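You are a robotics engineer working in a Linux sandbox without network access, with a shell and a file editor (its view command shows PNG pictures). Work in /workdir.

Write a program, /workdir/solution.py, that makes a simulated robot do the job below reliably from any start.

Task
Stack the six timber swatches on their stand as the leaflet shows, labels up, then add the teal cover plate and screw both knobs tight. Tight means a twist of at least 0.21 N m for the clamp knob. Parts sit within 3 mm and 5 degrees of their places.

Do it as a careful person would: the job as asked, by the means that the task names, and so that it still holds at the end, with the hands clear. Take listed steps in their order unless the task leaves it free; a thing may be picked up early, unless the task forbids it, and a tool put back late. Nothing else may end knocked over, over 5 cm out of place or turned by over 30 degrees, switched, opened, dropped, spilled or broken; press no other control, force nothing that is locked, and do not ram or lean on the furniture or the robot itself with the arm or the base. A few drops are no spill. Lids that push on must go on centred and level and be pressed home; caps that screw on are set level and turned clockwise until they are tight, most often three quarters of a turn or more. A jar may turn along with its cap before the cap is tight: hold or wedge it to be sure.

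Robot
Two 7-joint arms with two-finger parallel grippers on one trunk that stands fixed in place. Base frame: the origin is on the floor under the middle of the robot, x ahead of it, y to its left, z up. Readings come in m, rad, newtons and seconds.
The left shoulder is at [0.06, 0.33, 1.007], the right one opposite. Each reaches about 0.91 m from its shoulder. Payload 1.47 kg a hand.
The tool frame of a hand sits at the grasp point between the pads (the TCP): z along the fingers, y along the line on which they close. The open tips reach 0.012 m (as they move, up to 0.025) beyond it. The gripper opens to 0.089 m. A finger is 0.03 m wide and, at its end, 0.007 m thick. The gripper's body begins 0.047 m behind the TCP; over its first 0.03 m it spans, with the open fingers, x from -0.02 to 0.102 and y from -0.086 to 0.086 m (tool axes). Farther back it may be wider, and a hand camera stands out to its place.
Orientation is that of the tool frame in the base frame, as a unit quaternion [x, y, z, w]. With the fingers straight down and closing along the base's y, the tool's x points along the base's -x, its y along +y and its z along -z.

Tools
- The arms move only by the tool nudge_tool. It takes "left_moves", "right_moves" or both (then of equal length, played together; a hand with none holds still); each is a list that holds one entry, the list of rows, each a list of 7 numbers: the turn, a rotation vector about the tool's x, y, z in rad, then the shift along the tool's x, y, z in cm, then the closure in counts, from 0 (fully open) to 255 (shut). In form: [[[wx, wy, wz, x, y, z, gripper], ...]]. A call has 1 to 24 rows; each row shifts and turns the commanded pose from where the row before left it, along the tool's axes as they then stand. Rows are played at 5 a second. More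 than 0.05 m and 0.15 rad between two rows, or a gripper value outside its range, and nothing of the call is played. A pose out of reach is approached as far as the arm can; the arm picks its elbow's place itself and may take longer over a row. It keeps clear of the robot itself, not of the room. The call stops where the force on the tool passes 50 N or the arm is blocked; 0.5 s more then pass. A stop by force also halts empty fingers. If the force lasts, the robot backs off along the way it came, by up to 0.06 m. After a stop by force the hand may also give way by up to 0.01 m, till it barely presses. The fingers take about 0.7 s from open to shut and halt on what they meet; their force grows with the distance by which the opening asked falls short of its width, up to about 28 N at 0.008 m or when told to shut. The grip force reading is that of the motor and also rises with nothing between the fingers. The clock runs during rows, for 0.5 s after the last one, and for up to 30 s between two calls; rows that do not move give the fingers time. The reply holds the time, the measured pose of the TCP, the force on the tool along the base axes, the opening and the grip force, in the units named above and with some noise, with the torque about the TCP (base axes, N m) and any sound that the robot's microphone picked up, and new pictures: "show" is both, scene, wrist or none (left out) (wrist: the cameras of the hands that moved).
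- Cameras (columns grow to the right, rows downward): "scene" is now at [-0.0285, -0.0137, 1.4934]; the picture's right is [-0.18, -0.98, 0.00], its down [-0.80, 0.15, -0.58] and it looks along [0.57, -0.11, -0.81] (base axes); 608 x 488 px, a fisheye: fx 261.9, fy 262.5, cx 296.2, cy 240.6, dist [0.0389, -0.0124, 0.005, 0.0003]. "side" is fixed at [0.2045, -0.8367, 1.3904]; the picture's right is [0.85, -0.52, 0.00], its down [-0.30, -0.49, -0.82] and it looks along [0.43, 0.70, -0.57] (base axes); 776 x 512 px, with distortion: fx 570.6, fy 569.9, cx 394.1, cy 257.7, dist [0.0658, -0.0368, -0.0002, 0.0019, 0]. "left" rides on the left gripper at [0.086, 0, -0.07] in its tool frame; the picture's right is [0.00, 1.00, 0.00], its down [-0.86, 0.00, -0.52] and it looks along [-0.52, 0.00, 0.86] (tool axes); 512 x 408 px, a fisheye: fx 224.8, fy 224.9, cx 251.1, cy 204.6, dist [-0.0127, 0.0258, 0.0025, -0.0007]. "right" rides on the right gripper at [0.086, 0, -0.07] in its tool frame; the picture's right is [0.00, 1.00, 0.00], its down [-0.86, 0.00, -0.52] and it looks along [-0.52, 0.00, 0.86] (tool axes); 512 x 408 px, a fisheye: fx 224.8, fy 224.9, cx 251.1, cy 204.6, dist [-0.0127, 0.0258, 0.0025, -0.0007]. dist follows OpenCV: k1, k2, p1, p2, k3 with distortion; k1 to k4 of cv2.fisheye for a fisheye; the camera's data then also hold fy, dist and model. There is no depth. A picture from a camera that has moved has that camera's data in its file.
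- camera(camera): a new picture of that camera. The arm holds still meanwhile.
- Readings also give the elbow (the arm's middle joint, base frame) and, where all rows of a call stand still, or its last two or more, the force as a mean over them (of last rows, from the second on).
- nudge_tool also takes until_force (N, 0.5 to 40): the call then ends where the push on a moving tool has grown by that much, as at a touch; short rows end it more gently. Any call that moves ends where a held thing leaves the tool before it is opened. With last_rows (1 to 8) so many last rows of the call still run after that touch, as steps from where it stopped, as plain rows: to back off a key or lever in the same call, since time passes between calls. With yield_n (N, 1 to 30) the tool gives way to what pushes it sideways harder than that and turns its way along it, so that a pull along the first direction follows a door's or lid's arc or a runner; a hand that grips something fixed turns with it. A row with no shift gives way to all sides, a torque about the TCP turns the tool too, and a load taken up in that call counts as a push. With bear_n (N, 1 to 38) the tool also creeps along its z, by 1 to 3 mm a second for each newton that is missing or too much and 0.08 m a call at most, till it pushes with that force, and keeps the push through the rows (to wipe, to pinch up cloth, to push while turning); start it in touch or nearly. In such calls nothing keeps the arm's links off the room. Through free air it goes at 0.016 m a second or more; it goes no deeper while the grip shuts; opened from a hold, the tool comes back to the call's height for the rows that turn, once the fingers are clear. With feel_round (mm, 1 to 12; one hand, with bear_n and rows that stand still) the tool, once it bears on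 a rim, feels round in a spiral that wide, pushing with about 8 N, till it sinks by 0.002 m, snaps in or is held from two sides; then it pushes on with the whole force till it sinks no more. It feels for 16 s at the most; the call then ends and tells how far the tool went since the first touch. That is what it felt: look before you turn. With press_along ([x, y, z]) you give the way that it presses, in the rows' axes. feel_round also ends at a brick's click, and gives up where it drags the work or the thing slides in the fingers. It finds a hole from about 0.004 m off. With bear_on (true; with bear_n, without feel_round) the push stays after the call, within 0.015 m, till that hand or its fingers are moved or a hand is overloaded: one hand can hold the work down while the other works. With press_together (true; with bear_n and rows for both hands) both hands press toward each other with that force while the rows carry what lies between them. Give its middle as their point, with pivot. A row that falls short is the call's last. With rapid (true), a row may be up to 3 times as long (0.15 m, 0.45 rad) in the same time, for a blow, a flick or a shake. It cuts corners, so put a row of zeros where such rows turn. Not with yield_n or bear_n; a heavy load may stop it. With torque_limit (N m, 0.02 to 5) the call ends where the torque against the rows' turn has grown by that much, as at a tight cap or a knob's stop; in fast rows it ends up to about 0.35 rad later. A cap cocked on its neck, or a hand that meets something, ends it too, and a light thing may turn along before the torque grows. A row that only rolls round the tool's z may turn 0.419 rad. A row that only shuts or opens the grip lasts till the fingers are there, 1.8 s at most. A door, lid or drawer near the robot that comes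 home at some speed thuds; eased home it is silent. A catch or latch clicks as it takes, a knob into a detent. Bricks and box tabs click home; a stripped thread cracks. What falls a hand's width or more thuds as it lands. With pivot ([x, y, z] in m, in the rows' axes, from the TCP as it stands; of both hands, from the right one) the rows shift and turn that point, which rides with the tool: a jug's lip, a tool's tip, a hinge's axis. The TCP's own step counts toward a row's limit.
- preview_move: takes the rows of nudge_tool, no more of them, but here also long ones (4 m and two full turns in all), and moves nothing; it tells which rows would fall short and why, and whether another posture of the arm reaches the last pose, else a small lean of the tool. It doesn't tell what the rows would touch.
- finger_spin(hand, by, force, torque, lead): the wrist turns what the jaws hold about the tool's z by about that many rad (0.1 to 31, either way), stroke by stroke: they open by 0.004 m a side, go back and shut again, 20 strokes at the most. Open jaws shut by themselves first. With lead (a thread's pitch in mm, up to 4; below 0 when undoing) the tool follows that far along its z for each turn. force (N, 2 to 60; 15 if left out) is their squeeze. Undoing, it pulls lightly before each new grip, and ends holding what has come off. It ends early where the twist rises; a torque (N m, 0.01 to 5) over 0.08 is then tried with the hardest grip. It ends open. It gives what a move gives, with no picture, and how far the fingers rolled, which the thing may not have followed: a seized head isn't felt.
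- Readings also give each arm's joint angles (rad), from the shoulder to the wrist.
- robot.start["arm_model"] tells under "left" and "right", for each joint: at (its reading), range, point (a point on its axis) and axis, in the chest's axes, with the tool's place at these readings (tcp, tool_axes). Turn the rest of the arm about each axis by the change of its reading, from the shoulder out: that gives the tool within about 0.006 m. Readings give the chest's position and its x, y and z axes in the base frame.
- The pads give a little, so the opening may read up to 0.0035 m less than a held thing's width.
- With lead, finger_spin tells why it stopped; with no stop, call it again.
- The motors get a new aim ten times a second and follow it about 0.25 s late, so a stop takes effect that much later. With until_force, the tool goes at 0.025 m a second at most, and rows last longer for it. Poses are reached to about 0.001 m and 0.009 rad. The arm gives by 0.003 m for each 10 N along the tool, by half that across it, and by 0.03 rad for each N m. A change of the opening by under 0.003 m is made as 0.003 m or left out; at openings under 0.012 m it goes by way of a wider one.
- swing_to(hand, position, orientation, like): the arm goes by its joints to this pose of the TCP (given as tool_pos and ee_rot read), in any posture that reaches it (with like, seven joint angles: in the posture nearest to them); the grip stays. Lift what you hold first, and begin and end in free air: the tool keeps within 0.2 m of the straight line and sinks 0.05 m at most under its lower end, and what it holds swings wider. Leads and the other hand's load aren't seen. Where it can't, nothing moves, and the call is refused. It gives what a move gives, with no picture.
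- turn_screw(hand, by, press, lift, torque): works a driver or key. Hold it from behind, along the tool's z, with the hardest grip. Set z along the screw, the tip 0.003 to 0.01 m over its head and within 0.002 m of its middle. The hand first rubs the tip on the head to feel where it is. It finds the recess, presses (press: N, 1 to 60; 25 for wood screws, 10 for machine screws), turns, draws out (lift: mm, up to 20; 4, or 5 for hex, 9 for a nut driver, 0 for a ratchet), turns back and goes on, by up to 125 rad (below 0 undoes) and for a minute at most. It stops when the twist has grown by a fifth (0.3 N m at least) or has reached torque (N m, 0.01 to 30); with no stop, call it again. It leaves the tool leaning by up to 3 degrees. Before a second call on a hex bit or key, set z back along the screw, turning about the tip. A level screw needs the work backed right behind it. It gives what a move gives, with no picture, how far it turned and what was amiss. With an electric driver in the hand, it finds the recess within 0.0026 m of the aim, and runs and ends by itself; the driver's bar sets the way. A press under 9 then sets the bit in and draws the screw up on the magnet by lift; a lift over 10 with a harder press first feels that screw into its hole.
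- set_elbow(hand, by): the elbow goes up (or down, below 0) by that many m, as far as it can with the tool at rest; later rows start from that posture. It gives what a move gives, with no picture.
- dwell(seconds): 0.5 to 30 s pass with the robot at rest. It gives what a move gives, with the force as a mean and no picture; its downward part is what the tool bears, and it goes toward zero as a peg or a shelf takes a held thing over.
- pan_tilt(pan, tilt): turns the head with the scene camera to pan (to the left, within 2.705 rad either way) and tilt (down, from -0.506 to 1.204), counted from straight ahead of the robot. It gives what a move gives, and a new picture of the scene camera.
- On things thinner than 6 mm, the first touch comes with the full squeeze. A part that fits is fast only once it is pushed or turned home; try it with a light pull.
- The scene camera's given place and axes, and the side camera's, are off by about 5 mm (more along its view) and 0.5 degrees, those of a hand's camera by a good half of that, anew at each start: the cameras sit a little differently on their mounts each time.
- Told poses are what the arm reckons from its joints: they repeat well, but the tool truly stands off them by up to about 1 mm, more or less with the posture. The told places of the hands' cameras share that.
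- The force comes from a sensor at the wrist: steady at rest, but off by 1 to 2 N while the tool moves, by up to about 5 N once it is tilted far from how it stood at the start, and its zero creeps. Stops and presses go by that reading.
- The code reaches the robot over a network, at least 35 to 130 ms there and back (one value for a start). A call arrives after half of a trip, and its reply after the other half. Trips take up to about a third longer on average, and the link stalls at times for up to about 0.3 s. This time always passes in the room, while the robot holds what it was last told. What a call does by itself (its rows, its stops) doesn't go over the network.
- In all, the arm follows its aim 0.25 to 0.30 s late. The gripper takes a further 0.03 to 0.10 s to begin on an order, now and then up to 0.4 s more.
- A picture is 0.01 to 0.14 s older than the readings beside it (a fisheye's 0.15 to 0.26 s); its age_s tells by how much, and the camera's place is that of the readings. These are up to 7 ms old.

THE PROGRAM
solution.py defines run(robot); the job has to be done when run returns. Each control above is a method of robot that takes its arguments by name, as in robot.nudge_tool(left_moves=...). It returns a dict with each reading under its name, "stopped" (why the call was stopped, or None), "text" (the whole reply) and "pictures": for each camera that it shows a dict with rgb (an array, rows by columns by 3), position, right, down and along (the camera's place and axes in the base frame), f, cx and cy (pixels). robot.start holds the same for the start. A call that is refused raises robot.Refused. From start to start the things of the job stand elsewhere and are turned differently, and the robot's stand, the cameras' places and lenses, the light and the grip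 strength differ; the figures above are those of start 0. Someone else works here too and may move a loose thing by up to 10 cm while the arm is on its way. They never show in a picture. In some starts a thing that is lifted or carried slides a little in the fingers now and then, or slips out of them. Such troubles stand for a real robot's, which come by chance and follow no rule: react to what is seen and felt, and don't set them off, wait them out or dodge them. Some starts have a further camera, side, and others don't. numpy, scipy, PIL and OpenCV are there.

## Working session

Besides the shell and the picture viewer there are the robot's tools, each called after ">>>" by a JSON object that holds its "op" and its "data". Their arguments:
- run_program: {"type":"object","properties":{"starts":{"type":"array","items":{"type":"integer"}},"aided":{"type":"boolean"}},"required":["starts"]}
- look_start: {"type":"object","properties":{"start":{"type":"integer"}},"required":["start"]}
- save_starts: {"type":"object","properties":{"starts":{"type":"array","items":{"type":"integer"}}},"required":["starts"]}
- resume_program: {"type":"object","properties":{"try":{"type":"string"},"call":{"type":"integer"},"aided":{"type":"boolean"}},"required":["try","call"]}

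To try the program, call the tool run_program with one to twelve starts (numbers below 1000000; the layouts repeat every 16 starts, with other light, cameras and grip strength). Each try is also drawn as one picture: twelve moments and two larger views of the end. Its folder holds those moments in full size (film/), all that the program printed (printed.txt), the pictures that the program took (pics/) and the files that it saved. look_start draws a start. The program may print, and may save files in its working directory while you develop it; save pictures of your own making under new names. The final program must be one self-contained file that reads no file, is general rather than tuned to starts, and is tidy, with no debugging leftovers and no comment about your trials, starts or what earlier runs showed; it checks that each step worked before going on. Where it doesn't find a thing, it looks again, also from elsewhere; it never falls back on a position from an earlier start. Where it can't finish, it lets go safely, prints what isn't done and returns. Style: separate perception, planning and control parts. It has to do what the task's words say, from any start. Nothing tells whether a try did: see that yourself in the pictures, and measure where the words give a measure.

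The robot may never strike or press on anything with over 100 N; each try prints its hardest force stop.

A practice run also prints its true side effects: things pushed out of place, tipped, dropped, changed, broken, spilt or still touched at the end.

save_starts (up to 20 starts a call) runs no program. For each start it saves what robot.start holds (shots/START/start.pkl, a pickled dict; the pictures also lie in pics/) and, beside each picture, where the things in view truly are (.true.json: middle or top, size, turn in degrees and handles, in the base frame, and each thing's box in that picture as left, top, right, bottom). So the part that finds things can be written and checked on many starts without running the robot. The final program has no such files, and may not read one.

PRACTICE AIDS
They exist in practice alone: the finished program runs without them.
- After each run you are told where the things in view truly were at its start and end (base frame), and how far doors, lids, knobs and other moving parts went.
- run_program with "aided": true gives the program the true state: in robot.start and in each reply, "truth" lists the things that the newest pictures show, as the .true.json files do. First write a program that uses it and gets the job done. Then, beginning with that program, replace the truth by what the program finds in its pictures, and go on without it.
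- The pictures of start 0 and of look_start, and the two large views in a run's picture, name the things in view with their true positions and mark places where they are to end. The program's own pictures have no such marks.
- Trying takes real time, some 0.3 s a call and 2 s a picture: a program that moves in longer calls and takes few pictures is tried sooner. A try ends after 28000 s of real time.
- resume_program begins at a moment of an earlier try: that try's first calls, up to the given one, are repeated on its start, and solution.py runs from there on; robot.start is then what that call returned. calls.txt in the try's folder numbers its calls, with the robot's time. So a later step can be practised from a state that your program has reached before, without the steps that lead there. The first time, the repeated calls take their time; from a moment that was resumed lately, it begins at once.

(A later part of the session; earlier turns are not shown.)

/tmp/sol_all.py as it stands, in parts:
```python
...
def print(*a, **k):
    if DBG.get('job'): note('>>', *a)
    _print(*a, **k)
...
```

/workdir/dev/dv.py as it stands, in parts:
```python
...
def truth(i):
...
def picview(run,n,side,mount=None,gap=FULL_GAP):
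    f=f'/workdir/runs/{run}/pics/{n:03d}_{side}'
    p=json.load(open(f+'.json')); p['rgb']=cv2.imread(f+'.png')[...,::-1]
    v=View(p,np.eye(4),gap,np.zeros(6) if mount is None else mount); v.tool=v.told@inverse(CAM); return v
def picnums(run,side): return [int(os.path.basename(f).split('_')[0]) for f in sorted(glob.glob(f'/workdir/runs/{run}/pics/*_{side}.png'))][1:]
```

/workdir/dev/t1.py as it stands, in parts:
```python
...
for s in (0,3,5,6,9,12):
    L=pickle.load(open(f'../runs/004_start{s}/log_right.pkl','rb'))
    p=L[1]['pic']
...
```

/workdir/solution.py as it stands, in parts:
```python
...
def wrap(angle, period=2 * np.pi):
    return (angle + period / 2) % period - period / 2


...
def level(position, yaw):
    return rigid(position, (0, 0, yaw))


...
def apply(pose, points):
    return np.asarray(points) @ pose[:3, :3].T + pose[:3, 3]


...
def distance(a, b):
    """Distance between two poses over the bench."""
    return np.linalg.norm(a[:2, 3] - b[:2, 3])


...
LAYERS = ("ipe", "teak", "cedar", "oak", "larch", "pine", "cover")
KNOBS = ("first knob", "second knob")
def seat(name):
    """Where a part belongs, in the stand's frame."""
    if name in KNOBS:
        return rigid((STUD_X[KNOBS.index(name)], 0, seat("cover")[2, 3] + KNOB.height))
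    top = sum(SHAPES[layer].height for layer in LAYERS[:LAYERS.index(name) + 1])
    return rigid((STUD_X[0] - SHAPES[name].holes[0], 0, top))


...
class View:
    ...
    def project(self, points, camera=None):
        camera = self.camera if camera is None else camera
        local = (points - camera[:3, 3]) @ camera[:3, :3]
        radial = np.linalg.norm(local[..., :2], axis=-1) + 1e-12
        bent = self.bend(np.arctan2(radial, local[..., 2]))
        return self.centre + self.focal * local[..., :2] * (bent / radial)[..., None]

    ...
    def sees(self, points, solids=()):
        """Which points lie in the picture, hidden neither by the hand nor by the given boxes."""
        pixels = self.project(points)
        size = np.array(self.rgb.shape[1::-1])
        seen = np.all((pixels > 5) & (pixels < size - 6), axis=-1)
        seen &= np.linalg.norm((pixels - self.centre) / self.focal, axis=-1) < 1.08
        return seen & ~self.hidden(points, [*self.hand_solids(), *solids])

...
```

>>> {"op": "run_program", "data": {"starts": [612,613,614,615]}}

```text
start 612: the program ran to its end; ended at 1274 s after 567 calls; force stops 0; side effects: none; picture: runs/038_start612/film.png
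truly, at the start (base frame, m): swatch stand middle [0.772, -0.126, 0.793], turned -110.0 degrees; ipe swatch middle [0.768, -0.408, 0.746], turned 1.0 degrees; teak swatch middle [0.71, 0.081, 0.746], turned 11.0 degrees; cedar swatch middle [0.713, -0.526, 0.746], turned -17.0 degrees; oak swatch middle [0.698, 0.296, 0.746], turned 8.0 degrees; larch swatch middle [0.68, 0.197, 0.746], turned 6.0 degrees; pine swatch middle [0.661, -0.31, 0.746], turned -9.0 degrees; cover plate middle [0.631, -0.048, 0.744], turned -95.0 degrees; clamp knob middle [0.63, -0.148, 0.748], turned -86.0 degrees; clamp knob middle [0.642, -0.221, 0.748], turned -118.0 degrees
truly, at the end (base frame, m): swatch stand middle [0.76, -0.124, 0.793], turned -111.0 degrees; ipe swatch middle [0.76, -0.123, 0.759], turned -111.0 degrees; teak swatch middle [0.764, -0.113, 0.771], turned -111.0 degrees; cedar swatch middle [0.768, -0.104, 0.783], turned -111.0 degrees; oak swatch middle [0.771, -0.094, 0.795], turned -110.0 degrees; larch swatch middle [0.774, -0.085, 0.807], turned -111.0 degrees; pine swatch middle [0.777, -0.076, 0.819], turned -111.0 degrees; cover plate middle [0.781, -0.066, 0.829], turned -111.0 degrees; clamp knob middle [0.772, -0.092, 0.841], turned 171.0 degrees; clamp knob middle [0.791, -0.04, 0.841], turned 107.0 degrees
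The first knob took a twist of 0.28 N m.
The second knob took a twist of 0.29 N m.
The stack is built and both knobs are tight.

start 613: the program ran to its end; ended at 1384 s after 629 calls; force stops 0; side effects: none; picture: runs/038_start613/film.png
truly, at the start (base frame, m): swatch stand middle [0.785, -0.134, 0.793], turned -104.0 degrees; ipe swatch middle [0.689, -0.385, 0.746], turned 2.0 degrees; teak swatch middle [0.716, 0.069, 0.746], turned 9.0 degrees; cedar swatch middle [0.724, -0.468, 0.746], turned -1.0 degrees; oak swatch middle [0.654, 0.279, 0.746], turned 11.0 degrees; larch swatch middle [0.749, 0.165, 0.746], turned 11.0 degrees; pine swatch middle [0.733, -0.31, 0.746], turned 1.0 degrees; cover plate middle [0.602, -0.057, 0.744], turned -94.0 degrees; clamp knob middle [0.672, -0.15, 0.748], turned -91.0 degrees; clamp knob middle [0.653, -0.212, 0.748], turned -112.0 degrees
truly, at the end (base frame, m): swatch stand middle [0.778, -0.141, 0.793], turned -107.0 degrees; ipe swatch middle [0.778, -0.139, 0.759], turned -107.0 degrees; teak swatch middle [0.782, -0.131, 0.771], turned -106.0 degrees; cedar swatch middle [0.784, -0.121, 0.783], turned -106.0 degrees; oak swatch middle [0.787, -0.111, 0.795], turned -107.0 degrees; larch swatch middle [0.789, -0.101, 0.807], turned -107.0 degrees; pine swatch middle [0.792, -0.092, 0.819], turned -107.0 degrees; cover plate middle [0.795, -0.082, 0.829], turned -107.0 degrees; clamp knob middle [0.804, -0.055, 0.841], turned 42.0 degrees; clamp knob middle [0.788, -0.109, 0.841], turned 49.0 degrees
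Setback: the cover slipped out of the fingers.
Setback: the larch slipped out of the fingers.
Setback: the larch slipped out of the fingers.
Setback: the cover slipped out of the fingers.
The first knob took a twist of 0.28 N m.
The second knob took a twist of 0.31 N m.
The stack is built and both knobs are tight.

start 614: the program ran to its end; ended at 1223 s after 519 calls; force stops 0; side effects: none; picture: runs/038_start614/film.png
truly, at the start (base frame, m): swatch stand middle [0.765, -0.106, 0.793], turned -81.0 degrees; ipe swatch middle [0.712, -0.395, 0.746], turned 5.0 degrees; teak swatch middle [0.652, 0.095, 0.746], turned 2.0 degrees; cedar swatch middle [0.747, -0.519, 0.746], turned 12.0 degrees; oak swatch middle [0.728, 0.28, 0.746], turned 12.0 degrees; larch swatch middle [0.654, 0.184, 0.746], turned -3.0 degrees; pine swatch middle [0.661, -0.302, 0.746], turned 9.0 degrees; cover plate middle [0.62, -0.013, 0.744], turned -82.0 degrees; clamp knob middle [0.604, -0.161, 0.748], turned -102.0 degrees; clamp knob middle [0.651, -0.228, 0.748], turned -97.0 degrees
truly, at the end (base frame, m): swatch stand middle [0.756, -0.096, 0.793], turned -83.0 degrees; ipe swatch middle [0.755, -0.094, 0.759], turned -83.0 degrees; teak swatch middle [0.753, -0.085, 0.771], turned -83.0 degrees; cedar swatch middle [0.753, -0.075, 0.783], turned -83.0 degrees; oak swatch middle [0.751, -0.065, 0.795], turned -83.0 degrees; larch swatch middle [0.751, -0.055, 0.807], turned -83.0 degrees; pine swatch middle [0.748, -0.045, 0.819], turned -83.0 degrees; cover plate middle [0.747, -0.035, 0.829], turned 97.0 degrees; clamp knob middle [0.744, -0.007, 0.841], turned 159.0 degrees; clamp knob middle [0.751, -0.063, 0.841], turned 163.0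 degrees
The first knob took a twist of 0.29 N m.
The second knob took a twist of 0.28 N m.
The stack is built and both knobs are tight.

start 615: the program ran to its end; ended at 1192 s after 527 calls; force stops 0; side effects: none; picture: runs/038_start615/film.png
truly, at the start (base frame, m): swatch stand middle [0.759, -0.101, 0.793], turned -82.0 degrees; ipe swatch middle [0.719, -0.405, 0.746], turned -1.0 degrees; teak swatch middle [0.714, 0.081, 0.746], turned 2.0 degrees; cedar swatch middle [0.706, -0.517, 0.746], turned -9.0 degrees; oak swatch middle [0.678, 0.266, 0.746], turned 9.0 degrees; larch swatch middle [0.679, 0.181, 0.746], turned 4.0 degrees; pine swatch middle [0.673, -0.314, 0.746], turned -1.0 degrees; cover plate middle [0.6, -0.041, 0.744], turned -115.0 degrees; clamp knob middle [0.62, -0.174, 0.748], turned -93.0 degrees; clamp knob middle [0.56, -0.157, 0.748], turned -118.0 degrees
truly, at the end (base frame, m): swatch stand middle [0.751, -0.09, 0.793], turned -82.0 degrees; ipe swatch middle [0.752, -0.089, 0.759], turned -82.0 degrees; teak swatch middle [0.75, -0.079, 0.771], turned -82.0 degrees; cedar swatch middle [0.748, -0.069, 0.783], turned -83.0 degrees; oak swatch middle [0.747, -0.059, 0.795], turned -82.0 degrees; larch swatch middle [0.745, -0.048, 0.807], turned -83.0 degrees; pine swatch middle [0.744, -0.04, 0.819], turned -82.0 degrees; cover plate middle [0.743, -0.029, 0.829], turned 98.0 degrees; clamp knob middle [0.747, -0.057, 0.841], turned -145.0 degrees; clamp knob middle [0.739, -0.001, 0.841], turned -179.0 degrees
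Setback: the cover slipped out of the fingers.
The first knob took a twist of 0.29 N m.
The second knob took a twist of 0.29 N m.
The stack is built and both knobs are tight.
```

```bash
cd /workdir/dev; cat > t42.py <<'EOF'
from dv import *
E={ # stand, ipe, teak, cedar, oak, larch, pine, cover : x y yaw ; knobs x y
600:"726 -107 -91 726 -106 -91 726 -96 -91 726 -85 -91 726 -76 -91 726 -66 -91 726 -56 -91 727 -46 -91 727 -17 726 -73",
601:"743 -134 -84 743 -131 -83 742 -122 -84 741 -112 -83 740 -102 -84 738 -92 -84 738 -83 -84 736 -72 96 733 -44 739 -100",
602:"728 -128 -92 729 -127 -92 728 -117 -92 728 -106 -93 730 -97 -92 730 -86 -92 731 -76 -92 731 -67 88 731 -38 729 -94",
603:"779 -127 -89 779 -126 -89 779 -116 -87 778 -106 -89 778 -96 -89 778 -86 -89 777 -76 -89 777 -66 91 776 -37 778 -93",
604:"748 -92 -80 748 -90 -80 746 -81 -80 744 -71 -80 742 -60 -80 740 -50 -80 739 -41 -80 737 -31 100 732 -3 742 -58",
605:"761 -125 -80 761 -124 -80 759 -114 -80 757 -104 -80 756 -94 -80 753 -84 -80 751 -75 -79 749 -65 100 745 -37 755 -92",
606:"776 -104 -90 777 -101 -90 776 -92 -91 776 -82 -90 776 -72 -90 777 -62 -90 775 -52 -90 776 -43 90 776 -14 776 -70",
607:"754 -126 -97 755 -125 -97 756 -115 -97 757 -105 -97 758 -95 -97 760 -85 -97 761 -75 -97 761 -65 83 766 -37 759 -92",
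608:"733 -127 -88 732 -126 -88 733 -116 -88 732 -105 -88 732 -96 -88 731 -85 -88 731 -75 -88 731 -66 -88 730 -37 732 -93",
609:"723 -111 -89 722 -110 -89 722 -100 -89 723 -89 -89 723 -79 -89 723 -69 -89 722 -59 -90 722 -50 91 722 -21 722 -77",
610:"764 -93 -74 763 -90 -74 761 -81 -74 758 -71 -74 755 -62 -74 752 -52 -74 749 -43 -74 747 -34 -75 739 -6 754 -60",
611:"746 -87 -92 746 -85 -92 746 -75 -93 747 -65 -93 747 -55 -92 747 -44 -91 748 -35 -92 748 -26 -92 749 3 747 -53",
612:"760 -124 -111 760 -123 -111 764 -113 -111 768 -104 -111 771 -94 -110 774 -85 -111 777 -76 -111 781 -66 -111 791 -40 772 -92",
613:"778 -141 -107 778 -139 -107 782 -131 -106 784 -121 -106 787 -111 -107 789 -101 -107 792 -92 -107 795 -82 -107 804 -55 788 -109",
614:"756 -96 -83 755 -94 -83 753 -85 -83 753 -75 -83 751 -65 -83 751 -55 -83 748 -45 -83 747 -35 97 744 -7 751 -63",
615:"751 -90 -82 752 -89 -82 750 -79 -82 748 -69 -83 747 -59 -82 745 -48 -83 744 -40 -82 743 -29 98 739 -1 747 -57"}
tiles=[]
for s,t in E.items():
    v=np.array(t.split(),float); P=v[:24].reshape(8,3); K=v[24:].reshape(2,2)
    st=level((*P[0,:2]/1000,.753),np.radians(P[0,2]))
    off=[np.linalg.norm((st@seat(n))[:2,3]*1000-p[:2]) for n,p in zip(LAYERS+KNOBS,[*P[1:],*K])]
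    ang=[abs(wrap(p[2]-P[0,2],180 if n=='cover' else 360)) for n,p in zip(LAYERS,P[1:])]
    print(s,'worst offset %.1f mm, worst turn %.0f deg, stand %.0f mm from start'%(max(off),max(ang),1000*distance(st,truth(s)['stand'])))
    run=('037' if s<612 else '038')+f'_start{s}'
    pts=apply(st,[(0.12,0,0.012),(0.03,0,0.07),(-0.09,0,0.1),(0.07,0,.04)])
    vs=[picview(run,n,'right') for n in picnums(run,'right')[-3:]]
    vw=max(vs[::-1],key=lambda w:w.sees(pts).sum())
    c=vw.project(pts).mean(0); im=cv2.getRectSubPix(vw.rgb.astype(np.uint8),(260,200),tuple(c))
    im=cv2.resize(im[...,::-1],None,fx=1.5,fy=1.5,interpolation=cv2.INTER_CUBIC); cv2.putText(im,str(s),(5,20),0,.7,(0,255,255),2); tiles.append(im)
cv2.imwrite('/tmp/ends16.png',np.vstack([np.hstack(tiles[i:i+4]) for i in range(0,16,4)]))
EOF
python t42.py; cd /workdir; cat runs/03[78]_start6*/printed.txt | sed 's/the [a-z ]* slipped/X slipped/; s/missed the .*/missed/' | grep Setback | sort | uniq -c; grep -l slipped runs/03[78]_start6*/printed.txt | wc -l; grep -oh "twist of [0-9.]*" runs/03[78]_start6*/printed.txt | sort | uniq -c; md5sum solution.py runs/038_start615/solution.py runs/037_start600/solution.py
```

```text
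600 worst offset 1.3 mm, worst turn 0 deg, stand 8 mm from start
601 worst offset 1.0 mm, worst turn 1 deg, stand 6 mm from start
602 worst offset 1.4 mm, worst turn 1 deg, stand 14 mm from start
603 worst offset 1.5 mm, worst turn 2 deg, stand 8 mm from start
604 worst offset 1.0 mm, worst turn 0 deg, stand 12 mm from start
605 worst offset 1.6 mm, worst turn 1 deg, stand 13 mm from start
606 worst offset 1.4 mm, worst turn 1 deg, stand 11 mm from start
607 worst offset 1.2 mm, worst turn 0 deg, stand 7 mm from start
608 worst offset 1.4 mm, worst turn 0 deg, stand 12 mm from start
609 worst offset 1.4 mm, worst turn 1 deg, stand 12 mm from start
610 worst offset 1.2 mm, worst turn 1 deg, stand 23 mm from start
611 worst offset 1.1 mm, worst turn 1 deg, stand 7 mm from start
612 worst offset 1.7 mm, worst turn 1 deg, stand 12 mm from start
613 worst offset 1.6 mm, worst turn 1 deg, stand 10 mm from start
614 worst offset 1.8 mm, worst turn 0 deg, stand 13 mm from start
615 worst offset 1.6 mm, worst turn 1 deg, stand 14 mm from start
     16 Setback: X slipped out of the fingers.
      4 Setback: the fingers missed
      1 Setback: the teak has shifted in the fingers.
6
      8 twist of 0.28
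     15 twist of 0.29
      2 twist of 0.30
      4 twist of 0.31
      1 twist of 0.32
      1 twist of 0.33
      1 twist of 0.34
08fb098547d6a35c7ef3c04d7ceb68a4  solution.py
08fb098547d6a35c7ef3c04d7ceb68a4  runs/038_start615/solution.py
08fb098547d6a35c7ef3c04d7ceb68a4  runs/037_start600/solution.py
```

View /tmp/ends16.png

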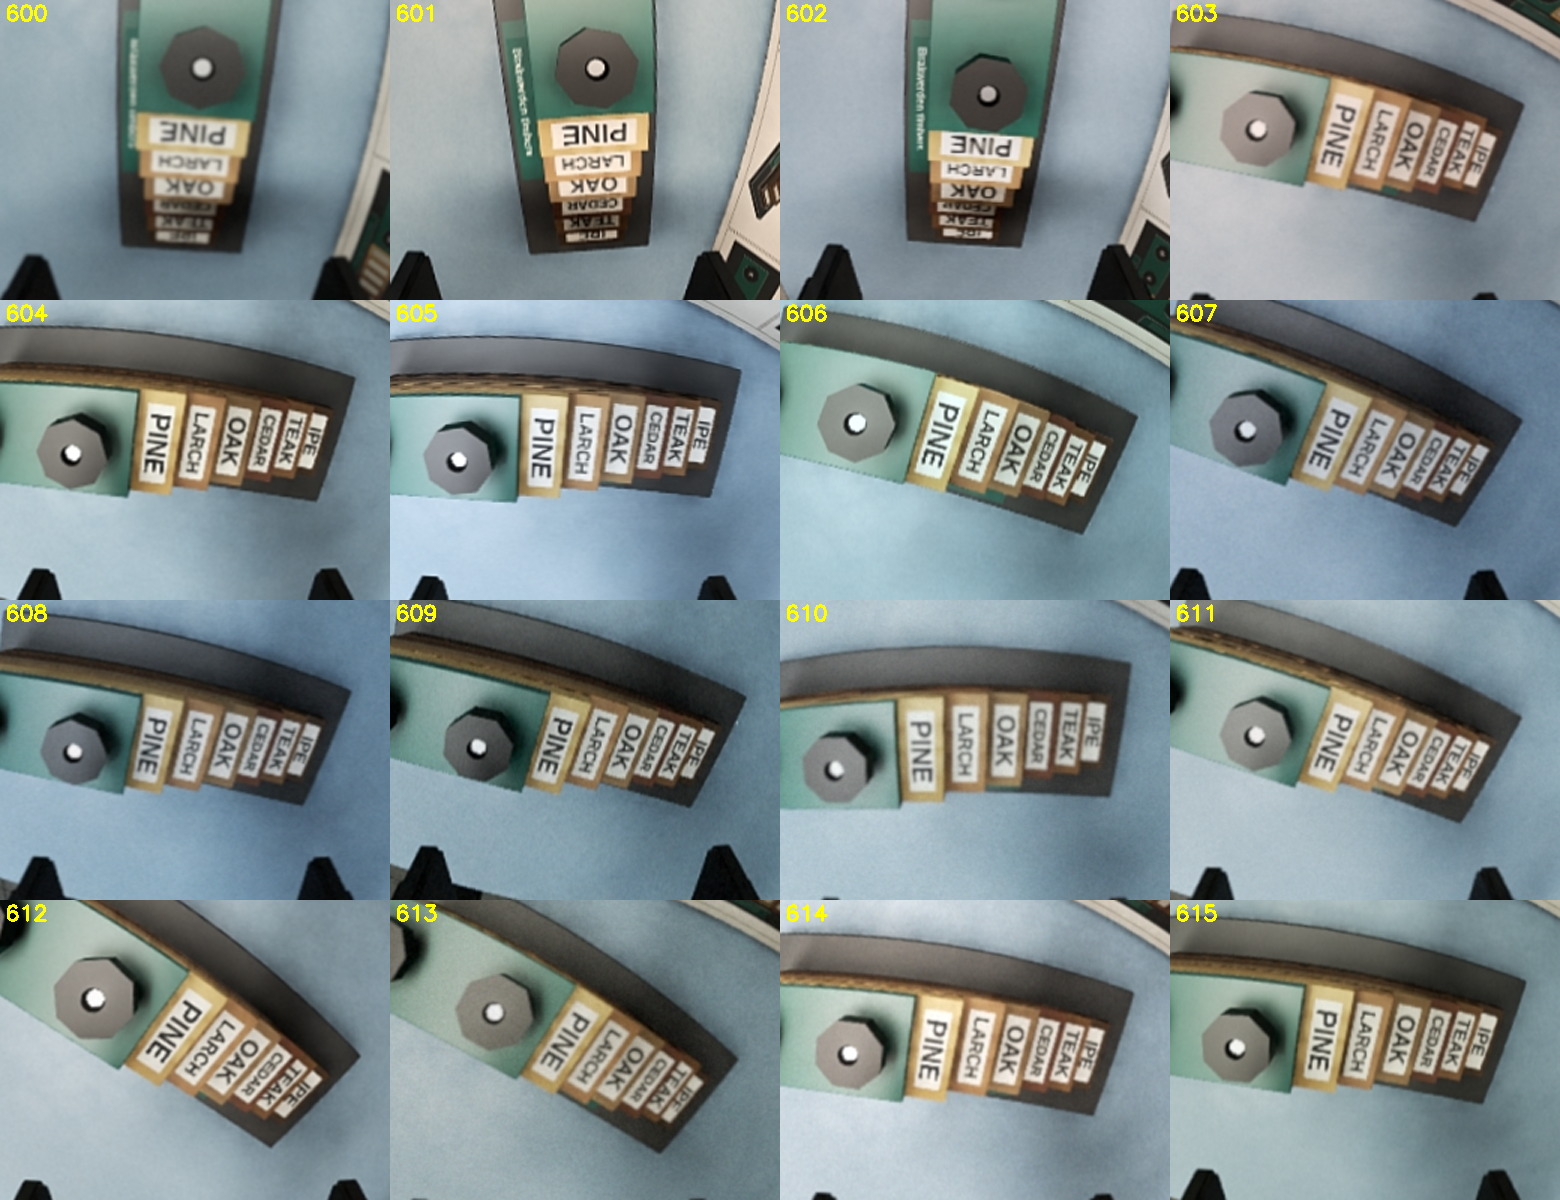

